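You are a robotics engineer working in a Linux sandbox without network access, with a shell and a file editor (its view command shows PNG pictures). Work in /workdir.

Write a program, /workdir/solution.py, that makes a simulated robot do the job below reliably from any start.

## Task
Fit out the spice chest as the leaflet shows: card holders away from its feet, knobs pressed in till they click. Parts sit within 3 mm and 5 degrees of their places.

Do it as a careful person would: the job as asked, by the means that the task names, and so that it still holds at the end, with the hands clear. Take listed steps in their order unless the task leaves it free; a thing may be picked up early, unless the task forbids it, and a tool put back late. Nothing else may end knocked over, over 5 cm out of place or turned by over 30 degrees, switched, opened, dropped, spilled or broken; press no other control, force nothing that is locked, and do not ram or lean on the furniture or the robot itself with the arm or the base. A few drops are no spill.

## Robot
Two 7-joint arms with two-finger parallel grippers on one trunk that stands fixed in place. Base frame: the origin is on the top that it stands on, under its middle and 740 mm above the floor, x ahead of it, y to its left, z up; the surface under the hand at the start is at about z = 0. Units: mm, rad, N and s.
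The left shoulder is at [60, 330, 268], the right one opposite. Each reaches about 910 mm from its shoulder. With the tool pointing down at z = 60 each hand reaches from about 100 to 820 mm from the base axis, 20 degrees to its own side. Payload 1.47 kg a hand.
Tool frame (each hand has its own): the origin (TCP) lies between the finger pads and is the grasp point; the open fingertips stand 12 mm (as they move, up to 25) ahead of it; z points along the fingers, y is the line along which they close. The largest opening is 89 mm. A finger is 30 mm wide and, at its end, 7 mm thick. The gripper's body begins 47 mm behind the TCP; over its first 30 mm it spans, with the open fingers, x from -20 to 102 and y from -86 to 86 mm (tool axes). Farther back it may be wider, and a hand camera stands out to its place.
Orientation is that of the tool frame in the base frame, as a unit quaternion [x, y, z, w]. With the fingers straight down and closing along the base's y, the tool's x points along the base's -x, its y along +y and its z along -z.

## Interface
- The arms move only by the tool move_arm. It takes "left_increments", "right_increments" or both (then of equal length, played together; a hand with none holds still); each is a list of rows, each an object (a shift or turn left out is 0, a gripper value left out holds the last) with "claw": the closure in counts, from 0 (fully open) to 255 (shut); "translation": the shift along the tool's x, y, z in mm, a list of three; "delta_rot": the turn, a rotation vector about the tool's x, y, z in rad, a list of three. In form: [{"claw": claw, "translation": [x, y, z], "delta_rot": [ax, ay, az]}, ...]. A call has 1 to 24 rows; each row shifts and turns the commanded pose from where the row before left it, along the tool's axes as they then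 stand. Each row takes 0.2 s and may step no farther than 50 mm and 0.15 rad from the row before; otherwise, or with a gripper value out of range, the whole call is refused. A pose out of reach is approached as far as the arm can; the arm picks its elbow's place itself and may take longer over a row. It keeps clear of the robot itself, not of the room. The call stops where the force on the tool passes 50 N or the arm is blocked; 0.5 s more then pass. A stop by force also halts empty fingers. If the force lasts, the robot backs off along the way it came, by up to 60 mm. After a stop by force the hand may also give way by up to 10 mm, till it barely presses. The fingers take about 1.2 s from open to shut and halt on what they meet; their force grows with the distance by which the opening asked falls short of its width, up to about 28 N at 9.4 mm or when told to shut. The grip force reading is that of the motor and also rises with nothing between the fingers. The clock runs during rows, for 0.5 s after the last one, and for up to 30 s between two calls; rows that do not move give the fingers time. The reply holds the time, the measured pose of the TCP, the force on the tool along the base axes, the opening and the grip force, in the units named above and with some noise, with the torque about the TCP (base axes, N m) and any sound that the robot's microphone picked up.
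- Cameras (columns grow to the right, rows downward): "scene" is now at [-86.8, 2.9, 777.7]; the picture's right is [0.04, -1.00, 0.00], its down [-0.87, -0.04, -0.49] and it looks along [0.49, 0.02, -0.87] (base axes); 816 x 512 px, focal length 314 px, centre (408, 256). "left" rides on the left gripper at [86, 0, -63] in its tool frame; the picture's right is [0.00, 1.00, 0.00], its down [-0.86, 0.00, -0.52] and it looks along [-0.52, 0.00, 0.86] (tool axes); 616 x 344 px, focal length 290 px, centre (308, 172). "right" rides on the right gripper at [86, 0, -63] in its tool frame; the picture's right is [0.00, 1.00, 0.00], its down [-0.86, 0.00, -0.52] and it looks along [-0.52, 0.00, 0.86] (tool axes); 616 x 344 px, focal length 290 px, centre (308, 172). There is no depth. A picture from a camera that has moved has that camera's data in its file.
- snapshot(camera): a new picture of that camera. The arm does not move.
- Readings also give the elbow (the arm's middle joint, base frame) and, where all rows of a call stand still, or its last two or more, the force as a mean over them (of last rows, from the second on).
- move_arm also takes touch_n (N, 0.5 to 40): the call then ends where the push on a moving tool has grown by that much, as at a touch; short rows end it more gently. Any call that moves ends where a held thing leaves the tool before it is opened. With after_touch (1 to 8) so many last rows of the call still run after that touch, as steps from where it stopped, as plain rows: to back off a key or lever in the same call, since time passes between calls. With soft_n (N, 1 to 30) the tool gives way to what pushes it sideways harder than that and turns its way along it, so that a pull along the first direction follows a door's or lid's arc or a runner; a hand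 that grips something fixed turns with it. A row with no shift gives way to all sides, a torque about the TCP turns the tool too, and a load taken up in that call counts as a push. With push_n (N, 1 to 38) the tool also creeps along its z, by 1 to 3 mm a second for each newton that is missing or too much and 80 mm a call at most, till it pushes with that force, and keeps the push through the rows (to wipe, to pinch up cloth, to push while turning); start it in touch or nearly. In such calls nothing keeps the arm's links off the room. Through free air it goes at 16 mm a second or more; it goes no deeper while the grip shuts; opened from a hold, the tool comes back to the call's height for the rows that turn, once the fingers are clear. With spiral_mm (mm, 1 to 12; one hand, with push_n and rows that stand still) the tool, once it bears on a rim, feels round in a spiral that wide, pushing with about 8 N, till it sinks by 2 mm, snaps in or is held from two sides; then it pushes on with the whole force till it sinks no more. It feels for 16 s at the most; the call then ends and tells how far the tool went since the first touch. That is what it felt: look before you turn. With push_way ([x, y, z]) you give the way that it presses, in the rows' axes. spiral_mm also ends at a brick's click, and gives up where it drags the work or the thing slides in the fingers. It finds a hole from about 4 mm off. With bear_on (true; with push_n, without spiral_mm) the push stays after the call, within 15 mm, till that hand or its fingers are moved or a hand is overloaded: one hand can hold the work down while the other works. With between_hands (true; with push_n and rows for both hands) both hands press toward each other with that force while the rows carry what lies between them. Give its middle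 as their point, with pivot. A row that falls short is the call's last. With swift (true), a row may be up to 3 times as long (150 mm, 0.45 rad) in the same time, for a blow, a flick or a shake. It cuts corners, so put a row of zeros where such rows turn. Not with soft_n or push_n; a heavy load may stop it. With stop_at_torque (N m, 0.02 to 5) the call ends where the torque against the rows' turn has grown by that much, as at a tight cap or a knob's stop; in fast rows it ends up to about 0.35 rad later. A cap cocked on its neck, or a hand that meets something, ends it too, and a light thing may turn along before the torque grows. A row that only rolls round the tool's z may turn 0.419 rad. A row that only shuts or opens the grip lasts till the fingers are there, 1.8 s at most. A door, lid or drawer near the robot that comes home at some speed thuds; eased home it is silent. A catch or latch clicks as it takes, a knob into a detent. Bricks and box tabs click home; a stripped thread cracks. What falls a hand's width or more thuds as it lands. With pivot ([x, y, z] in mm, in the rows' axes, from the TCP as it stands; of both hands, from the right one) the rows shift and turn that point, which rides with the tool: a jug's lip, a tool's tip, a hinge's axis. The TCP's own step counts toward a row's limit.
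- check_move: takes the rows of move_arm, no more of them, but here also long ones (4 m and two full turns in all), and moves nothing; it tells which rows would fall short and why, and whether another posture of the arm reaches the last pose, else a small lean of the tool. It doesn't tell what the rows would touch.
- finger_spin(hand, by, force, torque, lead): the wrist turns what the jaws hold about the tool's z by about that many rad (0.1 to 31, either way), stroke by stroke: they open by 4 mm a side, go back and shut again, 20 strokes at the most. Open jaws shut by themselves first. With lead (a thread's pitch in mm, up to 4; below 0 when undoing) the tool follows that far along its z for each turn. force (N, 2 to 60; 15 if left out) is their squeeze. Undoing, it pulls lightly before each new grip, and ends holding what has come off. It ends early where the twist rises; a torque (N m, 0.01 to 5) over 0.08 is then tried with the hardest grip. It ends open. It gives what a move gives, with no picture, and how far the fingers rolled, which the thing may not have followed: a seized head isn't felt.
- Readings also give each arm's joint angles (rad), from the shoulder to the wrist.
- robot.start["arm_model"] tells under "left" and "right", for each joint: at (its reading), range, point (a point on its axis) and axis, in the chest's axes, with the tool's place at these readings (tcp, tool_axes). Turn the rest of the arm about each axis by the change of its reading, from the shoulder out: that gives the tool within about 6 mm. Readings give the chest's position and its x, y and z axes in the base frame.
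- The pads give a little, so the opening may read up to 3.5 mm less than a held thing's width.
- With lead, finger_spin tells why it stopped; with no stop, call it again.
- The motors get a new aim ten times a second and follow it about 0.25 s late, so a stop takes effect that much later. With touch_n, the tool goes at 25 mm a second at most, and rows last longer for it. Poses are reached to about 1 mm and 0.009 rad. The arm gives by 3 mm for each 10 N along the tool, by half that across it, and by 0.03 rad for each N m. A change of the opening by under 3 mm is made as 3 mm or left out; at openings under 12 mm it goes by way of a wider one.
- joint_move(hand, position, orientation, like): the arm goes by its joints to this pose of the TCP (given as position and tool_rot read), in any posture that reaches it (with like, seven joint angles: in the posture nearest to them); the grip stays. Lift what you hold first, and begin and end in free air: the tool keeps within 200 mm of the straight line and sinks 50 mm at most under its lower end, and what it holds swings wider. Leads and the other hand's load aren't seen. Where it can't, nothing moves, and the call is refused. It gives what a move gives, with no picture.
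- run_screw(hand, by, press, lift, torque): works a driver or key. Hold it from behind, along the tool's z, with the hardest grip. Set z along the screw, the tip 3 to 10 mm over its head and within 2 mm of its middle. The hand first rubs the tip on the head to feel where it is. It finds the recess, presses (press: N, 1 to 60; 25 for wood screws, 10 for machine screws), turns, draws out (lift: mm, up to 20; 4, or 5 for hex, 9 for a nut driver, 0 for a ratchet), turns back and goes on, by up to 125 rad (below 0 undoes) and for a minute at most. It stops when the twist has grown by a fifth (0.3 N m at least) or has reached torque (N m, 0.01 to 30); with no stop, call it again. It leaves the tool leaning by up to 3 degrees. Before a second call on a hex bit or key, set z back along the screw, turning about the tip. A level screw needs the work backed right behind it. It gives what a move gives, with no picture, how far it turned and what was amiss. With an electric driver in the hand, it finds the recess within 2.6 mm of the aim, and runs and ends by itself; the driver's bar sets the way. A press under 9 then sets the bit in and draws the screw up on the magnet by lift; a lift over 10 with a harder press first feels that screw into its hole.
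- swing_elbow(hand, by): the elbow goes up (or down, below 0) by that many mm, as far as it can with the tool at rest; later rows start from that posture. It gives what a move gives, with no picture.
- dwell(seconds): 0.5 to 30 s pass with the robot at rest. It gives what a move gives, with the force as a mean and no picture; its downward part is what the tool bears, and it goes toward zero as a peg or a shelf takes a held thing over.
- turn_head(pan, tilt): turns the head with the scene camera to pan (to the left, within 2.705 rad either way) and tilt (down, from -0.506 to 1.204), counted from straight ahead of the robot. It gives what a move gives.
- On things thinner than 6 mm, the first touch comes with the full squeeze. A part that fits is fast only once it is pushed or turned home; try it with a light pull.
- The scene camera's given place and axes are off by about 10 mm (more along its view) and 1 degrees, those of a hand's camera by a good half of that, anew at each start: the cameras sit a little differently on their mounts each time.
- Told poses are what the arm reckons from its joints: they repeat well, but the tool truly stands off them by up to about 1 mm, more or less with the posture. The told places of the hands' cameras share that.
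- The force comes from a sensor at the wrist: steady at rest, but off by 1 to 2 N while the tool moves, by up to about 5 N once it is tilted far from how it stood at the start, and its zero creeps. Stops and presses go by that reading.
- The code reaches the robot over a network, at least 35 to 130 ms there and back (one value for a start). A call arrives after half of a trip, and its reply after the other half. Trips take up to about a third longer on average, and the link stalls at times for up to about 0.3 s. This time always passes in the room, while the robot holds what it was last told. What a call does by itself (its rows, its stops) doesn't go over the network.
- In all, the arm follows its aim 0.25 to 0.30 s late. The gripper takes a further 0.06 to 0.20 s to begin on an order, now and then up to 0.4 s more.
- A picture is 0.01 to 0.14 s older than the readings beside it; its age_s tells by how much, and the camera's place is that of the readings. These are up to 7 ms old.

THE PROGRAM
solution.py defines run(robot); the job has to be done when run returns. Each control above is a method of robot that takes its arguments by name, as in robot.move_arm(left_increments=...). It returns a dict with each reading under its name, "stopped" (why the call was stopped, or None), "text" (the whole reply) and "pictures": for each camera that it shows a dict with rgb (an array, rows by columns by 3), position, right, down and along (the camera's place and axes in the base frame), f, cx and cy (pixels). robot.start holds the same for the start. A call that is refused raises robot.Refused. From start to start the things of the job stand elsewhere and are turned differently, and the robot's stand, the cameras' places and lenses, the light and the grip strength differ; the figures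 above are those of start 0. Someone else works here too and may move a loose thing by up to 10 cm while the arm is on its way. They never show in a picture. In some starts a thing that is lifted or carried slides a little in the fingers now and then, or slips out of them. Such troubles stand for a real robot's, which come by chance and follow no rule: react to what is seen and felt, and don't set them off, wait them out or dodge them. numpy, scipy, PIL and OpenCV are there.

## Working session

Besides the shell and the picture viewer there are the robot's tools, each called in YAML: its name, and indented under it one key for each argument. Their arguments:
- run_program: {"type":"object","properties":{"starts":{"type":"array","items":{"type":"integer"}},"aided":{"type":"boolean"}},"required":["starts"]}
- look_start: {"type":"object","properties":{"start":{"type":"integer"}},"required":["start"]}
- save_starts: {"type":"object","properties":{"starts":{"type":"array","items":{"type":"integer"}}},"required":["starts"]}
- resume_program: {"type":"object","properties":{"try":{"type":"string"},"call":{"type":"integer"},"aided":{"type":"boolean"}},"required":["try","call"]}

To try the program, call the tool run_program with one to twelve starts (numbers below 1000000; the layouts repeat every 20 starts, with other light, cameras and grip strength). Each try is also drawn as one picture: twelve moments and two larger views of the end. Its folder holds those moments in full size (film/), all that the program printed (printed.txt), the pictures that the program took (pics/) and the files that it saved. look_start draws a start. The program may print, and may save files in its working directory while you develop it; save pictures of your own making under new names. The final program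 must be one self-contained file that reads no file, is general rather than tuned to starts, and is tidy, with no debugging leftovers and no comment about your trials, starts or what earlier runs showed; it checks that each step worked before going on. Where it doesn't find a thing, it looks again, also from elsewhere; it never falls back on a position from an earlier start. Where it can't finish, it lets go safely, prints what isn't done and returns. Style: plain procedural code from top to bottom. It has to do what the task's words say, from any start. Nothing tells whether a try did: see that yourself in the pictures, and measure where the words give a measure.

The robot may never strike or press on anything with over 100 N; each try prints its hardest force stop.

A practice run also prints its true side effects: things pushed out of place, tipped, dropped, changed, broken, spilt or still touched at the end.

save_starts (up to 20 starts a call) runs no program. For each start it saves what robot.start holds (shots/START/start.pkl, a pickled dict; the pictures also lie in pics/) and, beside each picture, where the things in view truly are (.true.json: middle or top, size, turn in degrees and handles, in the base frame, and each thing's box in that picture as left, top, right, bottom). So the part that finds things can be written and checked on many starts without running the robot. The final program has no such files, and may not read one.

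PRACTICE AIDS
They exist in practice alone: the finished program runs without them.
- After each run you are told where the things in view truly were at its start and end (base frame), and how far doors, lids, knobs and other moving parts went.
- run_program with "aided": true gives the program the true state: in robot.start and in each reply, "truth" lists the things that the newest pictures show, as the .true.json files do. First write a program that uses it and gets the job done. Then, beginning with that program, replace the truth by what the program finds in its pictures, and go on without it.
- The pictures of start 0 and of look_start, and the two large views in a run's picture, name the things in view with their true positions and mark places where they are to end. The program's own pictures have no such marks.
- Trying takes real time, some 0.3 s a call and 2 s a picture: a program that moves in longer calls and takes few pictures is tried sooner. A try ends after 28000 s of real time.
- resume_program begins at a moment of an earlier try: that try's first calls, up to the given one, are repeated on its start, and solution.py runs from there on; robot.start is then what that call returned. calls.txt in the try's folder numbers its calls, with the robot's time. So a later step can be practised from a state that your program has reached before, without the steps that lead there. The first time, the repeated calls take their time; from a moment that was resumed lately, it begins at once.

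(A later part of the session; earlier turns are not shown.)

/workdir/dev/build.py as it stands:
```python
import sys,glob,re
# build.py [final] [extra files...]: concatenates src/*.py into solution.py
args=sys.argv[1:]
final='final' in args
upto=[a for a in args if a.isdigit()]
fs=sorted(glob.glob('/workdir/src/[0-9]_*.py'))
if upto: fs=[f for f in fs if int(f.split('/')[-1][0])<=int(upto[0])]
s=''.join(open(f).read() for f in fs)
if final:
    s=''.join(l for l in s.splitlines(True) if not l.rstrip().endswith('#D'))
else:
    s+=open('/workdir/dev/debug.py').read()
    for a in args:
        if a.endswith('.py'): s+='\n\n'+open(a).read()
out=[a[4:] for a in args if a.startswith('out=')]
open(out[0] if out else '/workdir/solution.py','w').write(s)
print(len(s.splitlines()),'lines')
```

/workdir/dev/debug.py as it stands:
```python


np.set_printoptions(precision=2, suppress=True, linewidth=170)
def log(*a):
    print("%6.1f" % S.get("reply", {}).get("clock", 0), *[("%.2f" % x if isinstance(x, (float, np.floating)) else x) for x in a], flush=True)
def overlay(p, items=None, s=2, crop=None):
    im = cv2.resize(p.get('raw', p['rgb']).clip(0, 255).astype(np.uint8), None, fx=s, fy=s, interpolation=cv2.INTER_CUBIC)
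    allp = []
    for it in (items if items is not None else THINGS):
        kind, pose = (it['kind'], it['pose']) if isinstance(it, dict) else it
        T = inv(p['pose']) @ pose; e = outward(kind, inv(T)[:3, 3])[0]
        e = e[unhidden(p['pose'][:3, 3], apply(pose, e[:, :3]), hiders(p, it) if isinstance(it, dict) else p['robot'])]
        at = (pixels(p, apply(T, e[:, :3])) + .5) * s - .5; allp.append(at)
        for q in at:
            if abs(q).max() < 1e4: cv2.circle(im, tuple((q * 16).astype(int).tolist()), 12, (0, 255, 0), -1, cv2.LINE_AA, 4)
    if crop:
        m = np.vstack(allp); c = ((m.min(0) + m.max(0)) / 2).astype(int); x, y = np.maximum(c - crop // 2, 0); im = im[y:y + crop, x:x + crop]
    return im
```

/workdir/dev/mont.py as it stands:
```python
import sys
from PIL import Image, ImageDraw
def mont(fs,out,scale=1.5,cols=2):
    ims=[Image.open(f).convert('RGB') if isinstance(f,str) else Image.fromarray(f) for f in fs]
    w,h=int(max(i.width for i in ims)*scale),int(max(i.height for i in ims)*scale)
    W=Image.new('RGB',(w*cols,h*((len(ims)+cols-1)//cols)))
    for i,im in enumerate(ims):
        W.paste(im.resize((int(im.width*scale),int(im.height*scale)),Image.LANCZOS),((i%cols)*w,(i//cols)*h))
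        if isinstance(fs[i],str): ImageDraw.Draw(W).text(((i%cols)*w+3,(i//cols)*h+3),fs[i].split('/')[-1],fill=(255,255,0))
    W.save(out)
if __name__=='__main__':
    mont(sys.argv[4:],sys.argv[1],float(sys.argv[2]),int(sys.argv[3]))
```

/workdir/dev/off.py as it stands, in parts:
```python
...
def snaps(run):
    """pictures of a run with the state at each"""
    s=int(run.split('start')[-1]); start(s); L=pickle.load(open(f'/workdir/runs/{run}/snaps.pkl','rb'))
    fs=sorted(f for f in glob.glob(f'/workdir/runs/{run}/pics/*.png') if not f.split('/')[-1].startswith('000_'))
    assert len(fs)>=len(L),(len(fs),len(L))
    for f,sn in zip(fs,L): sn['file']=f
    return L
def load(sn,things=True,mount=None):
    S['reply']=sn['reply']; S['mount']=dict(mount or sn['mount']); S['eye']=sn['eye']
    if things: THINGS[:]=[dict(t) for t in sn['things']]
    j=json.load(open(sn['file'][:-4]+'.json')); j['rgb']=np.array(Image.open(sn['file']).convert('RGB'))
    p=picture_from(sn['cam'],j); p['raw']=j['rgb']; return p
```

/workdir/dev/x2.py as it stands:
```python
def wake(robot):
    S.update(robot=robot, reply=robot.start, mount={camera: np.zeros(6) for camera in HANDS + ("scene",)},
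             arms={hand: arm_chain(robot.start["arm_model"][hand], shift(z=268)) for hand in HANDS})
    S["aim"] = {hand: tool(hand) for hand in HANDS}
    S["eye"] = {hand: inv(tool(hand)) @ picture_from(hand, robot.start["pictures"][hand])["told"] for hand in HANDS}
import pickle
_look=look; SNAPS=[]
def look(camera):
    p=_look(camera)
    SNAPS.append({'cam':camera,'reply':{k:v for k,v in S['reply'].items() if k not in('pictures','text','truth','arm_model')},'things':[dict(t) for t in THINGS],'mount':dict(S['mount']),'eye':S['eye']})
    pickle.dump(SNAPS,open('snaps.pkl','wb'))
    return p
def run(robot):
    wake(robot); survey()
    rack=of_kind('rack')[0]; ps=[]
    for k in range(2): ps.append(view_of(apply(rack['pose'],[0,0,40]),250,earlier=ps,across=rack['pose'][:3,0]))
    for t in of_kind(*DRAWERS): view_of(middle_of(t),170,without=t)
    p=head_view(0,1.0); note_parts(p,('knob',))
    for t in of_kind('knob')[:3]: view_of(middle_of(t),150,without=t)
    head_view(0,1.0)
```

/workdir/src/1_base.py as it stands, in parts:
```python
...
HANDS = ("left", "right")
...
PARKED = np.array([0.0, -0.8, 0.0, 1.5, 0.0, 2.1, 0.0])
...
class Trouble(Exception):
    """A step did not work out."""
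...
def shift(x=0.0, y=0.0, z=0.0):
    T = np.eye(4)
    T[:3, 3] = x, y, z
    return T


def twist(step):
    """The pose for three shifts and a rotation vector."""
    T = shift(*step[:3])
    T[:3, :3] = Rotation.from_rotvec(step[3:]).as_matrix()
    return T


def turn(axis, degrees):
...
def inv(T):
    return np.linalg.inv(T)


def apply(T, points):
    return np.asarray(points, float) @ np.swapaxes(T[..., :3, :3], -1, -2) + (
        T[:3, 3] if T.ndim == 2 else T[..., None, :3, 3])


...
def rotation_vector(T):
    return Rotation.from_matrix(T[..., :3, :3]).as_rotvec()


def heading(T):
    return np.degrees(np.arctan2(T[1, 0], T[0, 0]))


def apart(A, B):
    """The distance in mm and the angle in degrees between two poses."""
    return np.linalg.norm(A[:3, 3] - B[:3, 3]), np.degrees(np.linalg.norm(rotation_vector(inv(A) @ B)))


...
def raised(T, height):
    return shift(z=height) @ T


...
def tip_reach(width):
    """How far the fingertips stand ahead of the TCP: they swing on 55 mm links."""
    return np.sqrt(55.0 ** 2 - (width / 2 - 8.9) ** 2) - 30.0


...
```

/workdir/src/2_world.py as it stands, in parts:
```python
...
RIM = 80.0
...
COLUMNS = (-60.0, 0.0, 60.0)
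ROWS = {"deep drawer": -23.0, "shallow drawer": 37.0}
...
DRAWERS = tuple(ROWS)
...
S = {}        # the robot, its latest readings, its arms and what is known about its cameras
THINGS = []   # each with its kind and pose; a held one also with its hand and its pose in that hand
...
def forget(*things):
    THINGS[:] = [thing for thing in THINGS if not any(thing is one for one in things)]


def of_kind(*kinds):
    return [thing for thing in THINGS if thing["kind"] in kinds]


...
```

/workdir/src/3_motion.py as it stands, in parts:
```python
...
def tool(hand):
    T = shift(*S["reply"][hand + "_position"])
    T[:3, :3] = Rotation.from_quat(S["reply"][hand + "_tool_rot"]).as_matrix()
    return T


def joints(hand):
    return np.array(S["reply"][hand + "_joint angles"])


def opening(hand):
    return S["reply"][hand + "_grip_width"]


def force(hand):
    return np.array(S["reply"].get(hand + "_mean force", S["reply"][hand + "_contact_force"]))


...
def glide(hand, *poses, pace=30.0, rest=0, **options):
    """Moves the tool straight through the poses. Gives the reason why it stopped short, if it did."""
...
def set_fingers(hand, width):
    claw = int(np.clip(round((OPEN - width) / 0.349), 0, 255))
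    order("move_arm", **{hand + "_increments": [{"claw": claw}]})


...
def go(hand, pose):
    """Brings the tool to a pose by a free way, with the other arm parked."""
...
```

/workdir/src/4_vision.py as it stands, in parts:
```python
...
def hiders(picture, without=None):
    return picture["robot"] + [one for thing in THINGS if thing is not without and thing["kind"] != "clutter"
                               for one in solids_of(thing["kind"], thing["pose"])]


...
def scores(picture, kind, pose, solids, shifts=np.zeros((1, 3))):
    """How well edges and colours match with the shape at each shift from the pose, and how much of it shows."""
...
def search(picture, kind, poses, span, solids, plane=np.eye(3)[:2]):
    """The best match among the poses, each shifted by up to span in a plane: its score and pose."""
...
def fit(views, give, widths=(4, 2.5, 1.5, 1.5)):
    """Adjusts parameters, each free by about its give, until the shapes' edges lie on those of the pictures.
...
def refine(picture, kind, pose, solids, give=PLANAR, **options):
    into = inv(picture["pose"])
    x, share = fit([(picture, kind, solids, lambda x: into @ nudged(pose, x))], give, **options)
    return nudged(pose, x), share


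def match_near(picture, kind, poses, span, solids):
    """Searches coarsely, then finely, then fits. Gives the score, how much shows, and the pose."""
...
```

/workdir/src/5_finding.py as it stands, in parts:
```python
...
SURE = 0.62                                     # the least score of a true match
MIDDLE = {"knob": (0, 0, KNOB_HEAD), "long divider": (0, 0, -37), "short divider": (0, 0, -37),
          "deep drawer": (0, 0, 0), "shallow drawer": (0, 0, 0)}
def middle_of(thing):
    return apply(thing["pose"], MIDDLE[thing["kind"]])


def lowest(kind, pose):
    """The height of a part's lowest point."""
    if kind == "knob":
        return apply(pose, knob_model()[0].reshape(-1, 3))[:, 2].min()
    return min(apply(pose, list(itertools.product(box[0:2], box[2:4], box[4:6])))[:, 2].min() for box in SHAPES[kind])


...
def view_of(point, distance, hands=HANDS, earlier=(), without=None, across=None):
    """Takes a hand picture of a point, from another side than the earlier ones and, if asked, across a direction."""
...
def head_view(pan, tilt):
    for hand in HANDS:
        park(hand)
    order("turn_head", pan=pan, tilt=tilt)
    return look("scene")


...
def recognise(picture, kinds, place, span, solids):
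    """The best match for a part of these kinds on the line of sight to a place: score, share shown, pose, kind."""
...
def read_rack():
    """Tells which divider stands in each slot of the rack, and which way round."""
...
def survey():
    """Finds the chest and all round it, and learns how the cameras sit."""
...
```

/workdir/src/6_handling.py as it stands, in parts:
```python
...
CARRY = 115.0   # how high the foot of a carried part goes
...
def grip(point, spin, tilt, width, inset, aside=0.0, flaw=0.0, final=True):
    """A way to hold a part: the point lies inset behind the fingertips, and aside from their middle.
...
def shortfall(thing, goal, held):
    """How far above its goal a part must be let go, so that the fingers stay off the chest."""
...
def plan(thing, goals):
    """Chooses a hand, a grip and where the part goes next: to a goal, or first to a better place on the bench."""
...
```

```bash
cd /workdir && cat >> src/6_handling.py <<'E'


def take(thing, hand, grip):
    """Picks a part up, after a last look at it from just above."""
    kind, planned = thing["kind"], thing["pose"]
    rise = max(CARRY - lowest(kind, planned), 50)
    go(hand, raised(planned @ grip["pose"], rise))
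    set_fingers(hand, grip["open"])
    glide(hand, raised(planned @ grip["pose"], 50))
    picture = look(hand)
    solids = hiders(picture, thing)
    score, shown, pose = match_near(picture, kind, [planned], 10, solids)
    pose = refine(picture, kind, pose, solids, [3, 3, 0.5, 1e-5, 1e-5, 0.05])[0]
    log("   before grip", kind, score, shown, (inv(planned) @ pose)[:3, 3], apart(pose, planned)[1]) #D
    thing["sure"] = False
    if score < SURE - 0.1 or apart(pose, planned)[0] > 8 or apart(pose, planned)[1] > 12:
        glide(hand, raised(S["aim"][hand], rise - 50))
        raise Trouble(f"the {kind} is no longer where it was")
    goal = pose @ grip["pose"]
    stopped = glide(hand, raised(goal, 35)) or glide(hand, raised(goal, 4), pace=5, touch_n=5)
    if not stopped and kind == "knob" and lowest(kind, planned) < 5:
        if glide(hand, raised(goal, -3), pace=1.01, touch_n=2.5):
            log("   table at", tool(hand)[2, 3] - goal[2, 3], force(hand)) #D
            goal = raised(goal, tool(hand)[2, 3] - goal[2, 3] + 1.6)
        else:
            goal = raised(goal, -2)
    if not stopped:
        glide(hand, goal)
        set_fingers(hand, 0)
        log("   gripped", opening(hand), force(hand)) #D
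    if stopped or not -4 < opening(hand) - grip["width"] < 2:
        set_fingers(hand, grip["open"])
        glide(hand, raised(S["aim"][hand], rise))
        raise Trouble(f"the fingers did not get hold of the {kind}")
    thing.update(hand=hand, held=inv(grip["pose"]), grip=grip)
    glide(hand, raised(goal, rise))


def measure_held(picture, thing):
    """Finds how a part sits between the fingers, where it may have slid or swung."""
    kind, hand = thing["kind"], picture["tool"]
    solids = hiders(picture, thing)
    pads = hand @ shift(*apply(thing["held"], MIDDLE[kind]) if kind == "knob" else (0, 0, tip_reach(opening(thing["hand"])) - 9))
    into, give = inv(picture["pose"]) @ pads, np.array([2, 0.5, 1.5, 0.004, 0.04, 0.005])
    best = (0.0, 0.0, thing["held"])
    for span, swings in ((0, [0]), (6, range(-6, 7, 2)), (18, range(-30, 31, 3))):
        if best[1] < 0.75:
            guesses = [pads @ turn("y", angle) @ inv(pads) @ hand @ thing["held"] for angle in swings]
            start = inv(pads) @ search(picture, kind, guesses, span, solids, hand[:3, [0, 2]].T)[1]
            x, share = fit([(picture, kind, solids, lambda x: into @ twist(x) @ start)], give)
            pose = pads @ twist(x) @ start
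            best = max(best, (scores(picture, kind, pose, solids)[0][0], share, inv(hand) @ pose), key=lambda match: match[0] + match[1])
    change = inv(inv(hand) @ pads) @ best[2] @ inv(inv(thing["grip"]["pose"])) @ inv(hand) @ pads #D
    log("   held", kind, best[0], best[1], change[:3, 3], np.degrees(rotation_vector(change))) #D
    thing["held"] = best[2]
    thing["pose"] = hand @ thing["held"]


def sight(thing, place):
    """Measures the held part and the chest in one picture. Gives the pose of the part's place as seen from here."""
    picture, chest = look(thing["hand"]), of_kind("chest")[0]
    measure_held(picture, thing)
    pose, share = refine(picture, "chest", chest["pose"], hiders(picture, chest), np.array([2, 2, 1, 0.002, 0.002, 0.004]))
    log("   chest", share, (inv(chest["pose"]) @ pose)[:3, 3], np.degrees(rotation_vector(inv(chest["pose"]) @ pose))) #D
    return pose @ place


def feel_in(hand, seat, attempts, firm=6):
    """Lowers the tool to its seat. Where the part catches, lifts it a little and tries beside. Tells if it got there."""
    for k in attempts:
        aim = shift(*0.33 * k ** 0.5 * np.array([np.cos(2.4 * k), np.sin(2.4 * k)])) @ seat
        height = S["aim"][hand][2, 3] - seat[2, 3]
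        glide(hand, raised(aim, height + 3.5), raised(aim, height + 1.5 * (k != attempts[0])))
        caught = glide(hand, raised(aim, max(height - 7, -1)), pace=1.01, touch_n=2.5)
        if not caught and height > 6:
            caught = glide(hand, raised(aim, -1), pace=3, touch_n=firm)
        log("   peck", k, "at", tool(hand)[2, 3] - seat[2, 3], force(hand), bool(caught)) #D
        if tool(hand)[2, 3] < seat[2, 3] + 1.2:
            return True
    return False


def let_go(thing, rise=55):
    hand = thing["hand"]
    thing["hand"] = None
    set_fingers(hand, opening(hand) + 10)
    glide(hand, raised(S["aim"][hand], rise))


def put_down(thing, pose):
    """Sets a held part on the bench."""
    hand = thing["hand"]
    go(hand, raised(pose @ inv(thing["held"]), CARRY))
    measure_held(look(hand), thing)
    goal = pose @ inv(thing["held"])
    glide(hand, raised(goal, 40))
    glide(hand, raised(goal, 5), pace=5, touch_n=5) or glide(hand, raised(goal, -5), pace=1.01, touch_n=2)
    log("   put down at", tool(hand)[2, 3] - goal[2, 3]) #D
    let_go(thing, CARRY)
    thing["pose"] = pose


def put_in(thing, goal):
    """Carries a held part over its place in the chest, feels it in and lets go."""
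    hand, kind = thing["hand"], thing["kind"]
    place = inv(of_kind("chest")[0]["pose"]) @ goal
    length = RIM - lowest(kind, goal)
    go(hand, raised(goal @ inv(thing["held"]), length + 35))
    goal = sight(thing, place)
    for first in range(0, 36, 12):
        glide(hand, raised(goal @ inv(thing["held"]), length + 4))
        goal = sight(thing, place)
        seat = raised(goal @ inv(thing["held"]), shortfall(thing, goal, thing["held"]))
        entry = goal @ shift(y=1.1 * (kind in DRAWERS)) @ inv(goal) @ seat
        if feel_in(hand, entry, range(12)):
            break
    else:
        raise Trouble(f"the {kind} does not go in")
    if kind in DRAWERS:
        glide(hand, seat)
    log("   seated", force(hand), opening(hand), "short", shortfall(thing, goal, thing["held"])) #D
    let_go(thing)
    thing["pose"] = of_kind("chest")[0]["pose"] @ place


def inspect(thing):
    """Takes a close look at a loose part and corrects what is known of it."""
    kinds = DRAWERS if thing["kind"] in DRAWERS else (thing["kind"],)
    picture = view_of(middle_of(thing), 150 if thing["kind"] == "knob" else 180, without=thing)
    score, shown, pose, kind = recognise(picture, kinds, middle_of(thing), 20, hiders(picture, thing))
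    log("inspect", thing["kind"], "->", kind, score, shown, pose[:3, 3], round(heading(pose))) #D
    if score > SURE:
        thing.update(kind=kind, pose=pose, sure=True)
    else:
        forget(thing)
E
python3 - <<'E'
p='/workdir/dev/debug.py'; s=open(p).read()
s=s.replace('''flush=True)''','''flush=True, file=LOGFILE)''').replace('def log(*a):','import sys\nLOGFILE = open("log.txt", "a") if "/runs/" in __import__("os").getcwd() or __name__ != "__main__" else sys.stdout\ndef log(*a):')
open(p,'w').write(s)
p='/workdir/dev/x2.py'; s=open(p).read()
s=s[:s.index('def run(robot)')]
open(p,'w').write(s)
E
cat > dev/x3.py <<'E'
def check(thing):
    hand=[h for h in HANDS if np.abs(joints(h)-PARKED).max()>.15][0]
    p=look(hand); ch=of_kind('chest')[0]
    C=refine(p,'chest',ch['pose'],hiders(p,ch),np.array([2,2,1,.002,.002,.004]))[0]; G=C@inv(ch['pose'])@thing['pose']
    r=[refine(p,thing['kind'],raised(G,z),hiders(p,thing),np.array([1,1,3,.02,.02,.01])) for z in (0,5,10)]
    T,sh=max(r,key=lambda r:r[1]); log('CHECK',thing['kind'],sh,(inv(G)@T)[:3,3],np.degrees(rotation_vector(inv(G)@T)))
def do(kind,goals):
    th=[t for t in of_kind(kind) if not t['done']][0]
    for i in range(3):
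        if not th['sure']: inspect(th)
        hand,g,T,fin=plan(th,goals); log('PLAN',kind,hand,fin,S['plan cost'])
        take(th,hand,g)
        if fin: break
        put_down(th,T)
    put_in(th,T); th['done']=True; check(th); return th
def run(robot):
    wake(robot); survey(); read_rack(); C=of_kind('chest')[0]['pose']
    try:
        do('long divider',[C@shift(0,11,80)@turn('z',a) for a in (0,180)])
        for x in (-30,30): do('short divider',[C@shift(x,3,80)@turn('z',90)])
        for t in of_kind(*DRAWERS): inspect(t)
        for k in DRAWERS:
            for x in COLUMNS: do(k,[C@shift(x,ROWS[k],80)])
    except Trouble as e: print('TROUBLE',e); log('TROUBLE',e); return
    p=head_view(0,1.0)
E
python3 dev/build.py dev/x2.py dev/x3.py
```

```text
1379 lines
```

run_program:
  starts: [0,2]

```text
start 0: the program ran to its end; ended at 222 s after 150 calls; force stops 0; side effects: chest upright0 is still touched; picture: runs/016_start0/film.png
truly, at the start (base frame, mm): long divider middle [714.0, 297.0, 43.0], turned -135.0 degrees; short divider middle [622.0, 389.0, 43.0], turned -135.0 degrees; short divider middle [668.0, 343.0, 43.0], turned -135.0 degrees; deep drawer middle [295.0, 290.0, 37.0], turned -136.0 degrees; deep drawer middle [195.0, 184.0, 37.0], turned -120.0 degrees; deep drawer middle [129.0, 52.0, 37.0], turned -106.0 degrees; shallow drawer middle [310.0, -199.0, 37.0], turned -149.0 degrees; shallow drawer middle [294.0, 68.0, 37.0], turned 0.0 degrees; shallow drawer middle [433.0, -13.0, 37.0], turned 65.0 degrees; turned knob middle [541.0, 90.0, 8.0], turned 148.0 degrees; turned knob middle [356.0, -253.0, 8.0], turned -22.0 degrees; turned knob middle [180.0, -125.0, 8.0], turned 42.0 degrees; turned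 knob middle [465.0, 59.0, 8.0], turned 165.0 degrees; turned knob middle [423.0, -172.0, 8.0], turned -123.0 degrees; turned knob middle [380.0, 33.0, 8.0], turned 55.0 degrees; spice chest middle [451.0, 185.0, 42.0], turned -135.0 degrees
truly, at the end (base frame, mm): long divider middle [458.0, 177.0, 42.0], turned -135.0 degrees; short divider middle [480.0, 199.0, 117.0], turned -45.0 degrees; short divider middle [668.0, 343.0, 43.0], turned -135.0 degrees; deep drawer middle [295.0, 290.0, 37.0], turned -136.0 degrees; deep drawer middle [195.0, 184.0, 37.0], turned -120.0 degrees; deep drawer middle [129.0, 52.0, 37.0], turned -106.0 degrees; shallow drawer middle [310.0, -199.0, 37.0], turned -149.0 degrees; shallow drawer middle [294.0, 68.0, 37.0], turned 0.0 degrees; shallow drawer middle [433.0, -13.0, 37.0], turned 65.0 degrees; turned knob middle [541.0, 90.0, 8.0], turned 148.0 degrees; turned knob middle [356.0, -253.0, 8.0], turned -22.0 degrees; turned knob middle [180.0, -125.0, 8.0], turned 42.0 degrees; turned knob middle [465.0, 59.0, 8.0], turned 165.0 degrees; turned knob middle [423.0, -172.0, 8.0], turned -123.0 degrees; turned knob middle [380.0, 33.0, 8.0], turned 55.0 degrees; spice chest middle [452.0, 185.0, 42.0], turned -135.0 degrees
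TROUBLE the short divider does not go in

start 2: the program ran to its end; ended at 234 s after 149 calls; force stops 0; side effects: chest upright0 is still touched; picture: runs/016_start2/film.png
truly, at the start (base frame, mm): long divider middle [135.0, 145.0, 43.0], turned 0.0 degrees; short divider middle [135.0, 15.0, 43.0], turned 0.0 degrees; short divider middle [135.0, 80.0, 43.0], turned 0.0 degrees; deep drawer middle [526.0, -139.0, 37.0], turned -158.0 degrees; deep drawer middle [599.0, -30.0, 37.0], turned 88.0 degrees; deep drawer middle [847.0, 216.0, 37.0], turned -87.0 degrees; shallow drawer middle [683.0, 316.0, 37.0], turned 11.0 degrees; shallow drawer middle [785.0, -86.0, 37.0], turned -4.0 degrees; shallow drawer middle [760.0, 16.0, 37.0], turned 133.0 degrees; turned knob middle [390.0, 167.0, 8.0], turned -86.0 degrees; turned knob middle [561.0, 186.0, 8.0], turned 169.0 degrees; turned knob middle [762.0, 163.0, 8.0], turned 18.0 degrees; turned knob middle [291.0, 198.0, 8.0], turned 153.0 degrees; turned knob middle [677.0, 126.0, 8.0], turned 66.0 degrees; turned knob middle [842.0, 124.0, 8.0], turned 84.0 degrees; leaflet middle [394.0, 341.0, 133.0], turned 2.0 degrees
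truly, at the end (base frame, mm): long divider middle [400.0, 47.0, 42.0], turned 1.0 degrees; short divider middle [372.0, 32.0, 115.0], turned 91.0 degrees; short divider middle [135.0, 80.0, 43.0], turned 0.0 degrees; deep drawer middle [526.0, -139.0, 37.0], turned -158.0 degrees; deep drawer middle [599.0, -30.0, 37.0], turned 88.0 degrees; deep drawer middle [847.0, 216.0, 37.0], turned -87.0 degrees; shallow drawer middle [683.0, 316.0, 37.0], turned 11.0 degrees; shallow drawer middle [760.0, 16.0, 37.0], turned 133.0 degrees; turned knob middle [390.0, 167.0, 8.0], turned -86.0 degrees; turned knob middle [561.0, 186.0, 8.0], turned 169.0 degrees; turned knob middle [291.0, 198.0, 8.0], turned 153.0 degrees; turned knob middle [677.0, 126.0, 8.0], turned 66.0 degrees; spice chest middle [400.0, 37.0, 42.0], turned 0.0 degrees; leaflet middle [394.0, 341.0, 133.0], turned 2.0 degrees
TROUBLE the short divider does not go in
```

```bash
cd /workdir && for s in 0 2; do sed -n '/^ *[0-9.]* rack/,$p' runs/016_start$s/log.txt | grep -v "stop:" | awk '/peck/{n++; if(n>4) next} !/peck/{n=0} {print}' | cut -c1-130; done
cat > dev/v.py <<'E'
# v.py run idx... : overlays of the state after each picture
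exec(open('/workdir/dev/off.py').read())
L=snaps(sys.argv[1]); ims=[]
if len(sys.argv)<3: print([(i,s['cam'][0],round(s['reply']['clock'])) for i,s in enumerate(L)]); sys.exit()
for a in sys.argv[2:]:
    raw=a.endswith('r'); i=int(a.rstrip('r')); p=load(L[i]); 
    for t in THINGS:
        if t['hand']: measure_held(p,t)
    ims.append(overlay(p,[] if raw else [t for t in THINGS if t['kind'] not in('leaflet','back board','clutter')],1.5 if p['camera']!='scene' else 1.13))
mont(ims,'/workdir/pics/a.png',1,2)
E
python3 dev/v.py 016_start0
```

```text
  68.5 rack [0.45 0.85 0.77 0.5  0.85 0.76 0.89 0.68 0.68]
  68.5 PLAN long divider left True 0.84
  74.5    before grip long divider 0.95 1.00 [ 0.3  -0.5  -0.21] 0.06
  80.4    gripped 6.00 [ 0.09  0.2  -0.05]
  85.2    posture off [-0.07  0.    0.07 -0.    0.    0.   -0.  ] [ 0.32 -0.07  0.    2.22 -0.    0.99  1.1 ]
  85.2    held long divider 0.73 0.73 [2.84 0.79 5.31] [-0.   -3.31  0.28]
  85.2    chest 0.77 [ 1.81  0.75 -0.56] [ 0.01  0.06 -0.08]
  86.5    held long divider 0.74 0.78 [2.11 0.64 4.63] [ 0.14 -2.61  0.26]
  86.5    chest 0.83 [ 1.89  0.62 -0.61] [ 0.01  0.08 -0.1 ]
  93.6    peck 0 at 32.79 [-1.   0.4 -1. ] True
  96.1    peck 1 at 32.89 [0.4 0.9 0. ] True
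  98.5    peck 2 at 33.59 [ 0.3  0.7 -0.2] True
 101.2    peck 3 at 32.49 [ 0.9  0.  -1.8] True
 107.3    seated [0.7 1.  1.1] 6.00 short 0.00
 109.6 CHECK long divider 0.87 [ 0.4  -0.36  3.09] [-0.21  1.03 -0.01]
 109.6 PLAN short divider left True 0.92
 115.2    before grip short divider 0.96 1.00 [ 0.41 -0.14  0.04] 0.04
 120.6    gripped 6.00 [0.3  0.08 0.01]
 125.2    posture off [-0.06 -0.    0.06 -0.    0.01  0.   -0.01] [ 0.27 -0.15 -0.    2.31 -0.    0.99  2.62]
 125.2    held short divider 0.69 0.78 [ 1.96  0.08 -1.41] [ 0.03  3.02 -0.01]
 125.2    chest 0.85 [ 1.68  0.84 -0.31] [-0.04 -0.02 -0.11]
 126.6    held short divider 0.70 0.82 [ 3.24  0.03 -2.28] [ 0.08  4.26 -0.03]
 126.6    chest 0.78 [ 1.42  0.92 -0.11] [ 0.   -0.01 -0.08]
 130.1    peck 0 at 72.11 [-0.3  0.4 -0.1] True
 132.3    peck 1 at 74.01 [-0.2  0.3  0.6] True
 135.2    peck 2 at 71.81 [-0.1  0.5 -0.1] True
 137.5    peck 3 at 73.71 [ 0.3  0.  -0.2] True
 159.6    held short divider 0.70 0.84 [ 3.69  0.3  -2.47] [ 0.14  4.66 -0.22]
 159.6    chest 0.85 [ 1.03  1.31 -0.1 ] [-0.02 -0.02 -0.29]
 162.9    peck 0 at 72.33 [ 0.2  0.3 -0.3] True
 165.5    peck 1 at 72.63 [-0.3  0.5  1.1] True
 168.0    peck 2 at 72.33 [0.1 0.1 0.1] True
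 170.2    peck 3 at 73.23 [0.2 0.  0.3] True
 190.8    held short divider 0.70 0.86 [ 3.83  0.16 -2.9 ] [ 0.14  4.11 -0.28]
 190.8    chest 0.84 [ 1.17  1.22 -0.24] [-0.05  0.   -0.27]
 193.9    peck 0 at 74.50 [0.3 0.  0.4] True
 196.5    peck 1 at 74.80 [0.3 0.3 0.6] True
 198.9    peck 2 at 74.30 [-0.1  0.2  0.3] True
 201.7    peck 3 at 72.80 [ 0.2  0.2 -0.2] True
 221.7 TROUBLE the short divider does not go in
  74.5 rack [0.46 0.84 0.76 0.5  0.84 0.75 0.84 0.63 0.62]
  74.5 PLAN long divider right True 0.95
  84.6    posture off [-0.15  0.    0.16  0.   -0.01 -0.    0.01] [ 1.37  0.08 -0.    2.04 -0.    1.02  1.37]
  87.5    before grip long divider 0.95 1.00 [-1.27  0.82  0.58] 0.23
  93.0    gripped 6.10 [0.08 0.   0.32]
  97.6    held long divider 0.73 0.93 [ 0.43 -0.1  -1.18] [ 0.13 -0.96 -0.18]
  97.6    chest 0.84 [ 0.13 -0.05  0.32] [ 0.02 -0.12 -0.03]
  99.7    held long divider 0.73 0.83 [ 0.99 -0.42 -1.26] [ 0.2  -1.22 -0.19]
  99.7    chest 0.76 [0.01 0.05 0.67] [ 0.01 -0.06 -0.02]
 108.5    peck 0 at 0.50 [ 2.5 -0.2  2.5] False
 108.5    seated [ 2.5 -0.2  2.5] 6.10 short 0.00
 110.8 CHECK long divider 0.83 [ 0.77 -0.37  0.75] [-0.47 -0.17  0.14]
 110.8 PLAN short divider right True 1.16
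 114.8    before grip short divider 0.97 1.00 [-1.51  0.89  0.26] 0.30
 120.3    gripped 6.10 [0.17 0.09 0.18]
 124.7    held short divider 0.70 0.66 [ 5.42 -0.46  3.92] [ 0.02 -7.17  0.04]
 124.7    chest 0.84 [-1.13 -0.03  0.74] [-0.   -0.03  0.06]
 126.2    held short divider 0.73 0.70 [15.43 -0.54 15.19] [ -0.03 -21.04   0.16]
 126.2    chest 0.83 [-1.3  -0.11  0.43] [ 0.07 -0.05  0.03]
 131.9    peck 0 at 59.51 [ 0.   0.8 -0.1] True
 134.8    peck 1 at 61.61 [ 0.2  2.5 -0.4] True
 137.0    peck 2 at 65.21 [ 0.2  2.8 -0.4] True
 139.8    peck 3 at 67.51 [-0.5  2.6 -0.1] True
 162.9    held short divider 0.74 0.70 [10.99 -0.66 34.01] [  0.14 -23.75   0.31]
 162.9    chest 0.89 [-1.1  -0.63  0.75] [ 0.09 -0.07  0.11]
 166.1    peck 0 at 59.51 [0.5 2.3 0.4] True
 168.7    peck 1 at 61.81 [0.3 2.7 0.6] True
 171.9    peck 2 at 58.41 [0.8 2.  0.1] True
 175.4    peck 3 at 54.91 [-0.1  1.8  0.1] True
 198.6    held short divider 0.75 0.76 [10.34 -0.5  33.62] [  0.28 -23.42   0.42]
 198.6    chest 0.90 [-0.18 -0.91  0.7 ] [ 0.07 -0.05  0.27]
 204.1    peck 0 at 57.27 [0.9 2.3 0.3] True
 206.9    peck 1 at 60.07 [0.2 2.3 1.4] True
 209.2    peck 2 at 62.17 [0.5 2.4 0.4] True
 211.8    peck 3 at 63.47 [0.5 2.3 0.4] True
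 234.2 TROUBLE the short divider does not go in
[(0, 's', 9), (1, 'l', 14), (2, 'l', 18), (3, 'l', 25), (4, 'l', 28), (5, 'r', 36), (6, 'r', 41), (7, 'r', 44), (8, 'r', 48), (9, 's', 53), (10, 'l', 64), (11, 'l', 68), (12, 'l', 74), (13, 'l', 85), (14, 'l', 86), (15, 'l', 110), (16, 'l', 115), (17, 'l', 125), (18, 'l', 127), (19, 'l', 160), (20, 'l', 191)]
```

```bash
cd /workdir && python3 dev/v.py 016_start0 14 14r 18 18r >/dev/null; cp pics/a.png pics/b.png; python3 dev/v.py 016_start2 17 17r > /dev/null; python3 dev/mont.py pics/a.png 1 1 pics/b.png pics/a.png; python3 -c "
from PIL import Image
im=Image.open('/workdir/pics/a.png'); im.crop((0,0,im.width,1548)).save('/workdir/pics/a.png')"
```

```text
(no output)
```

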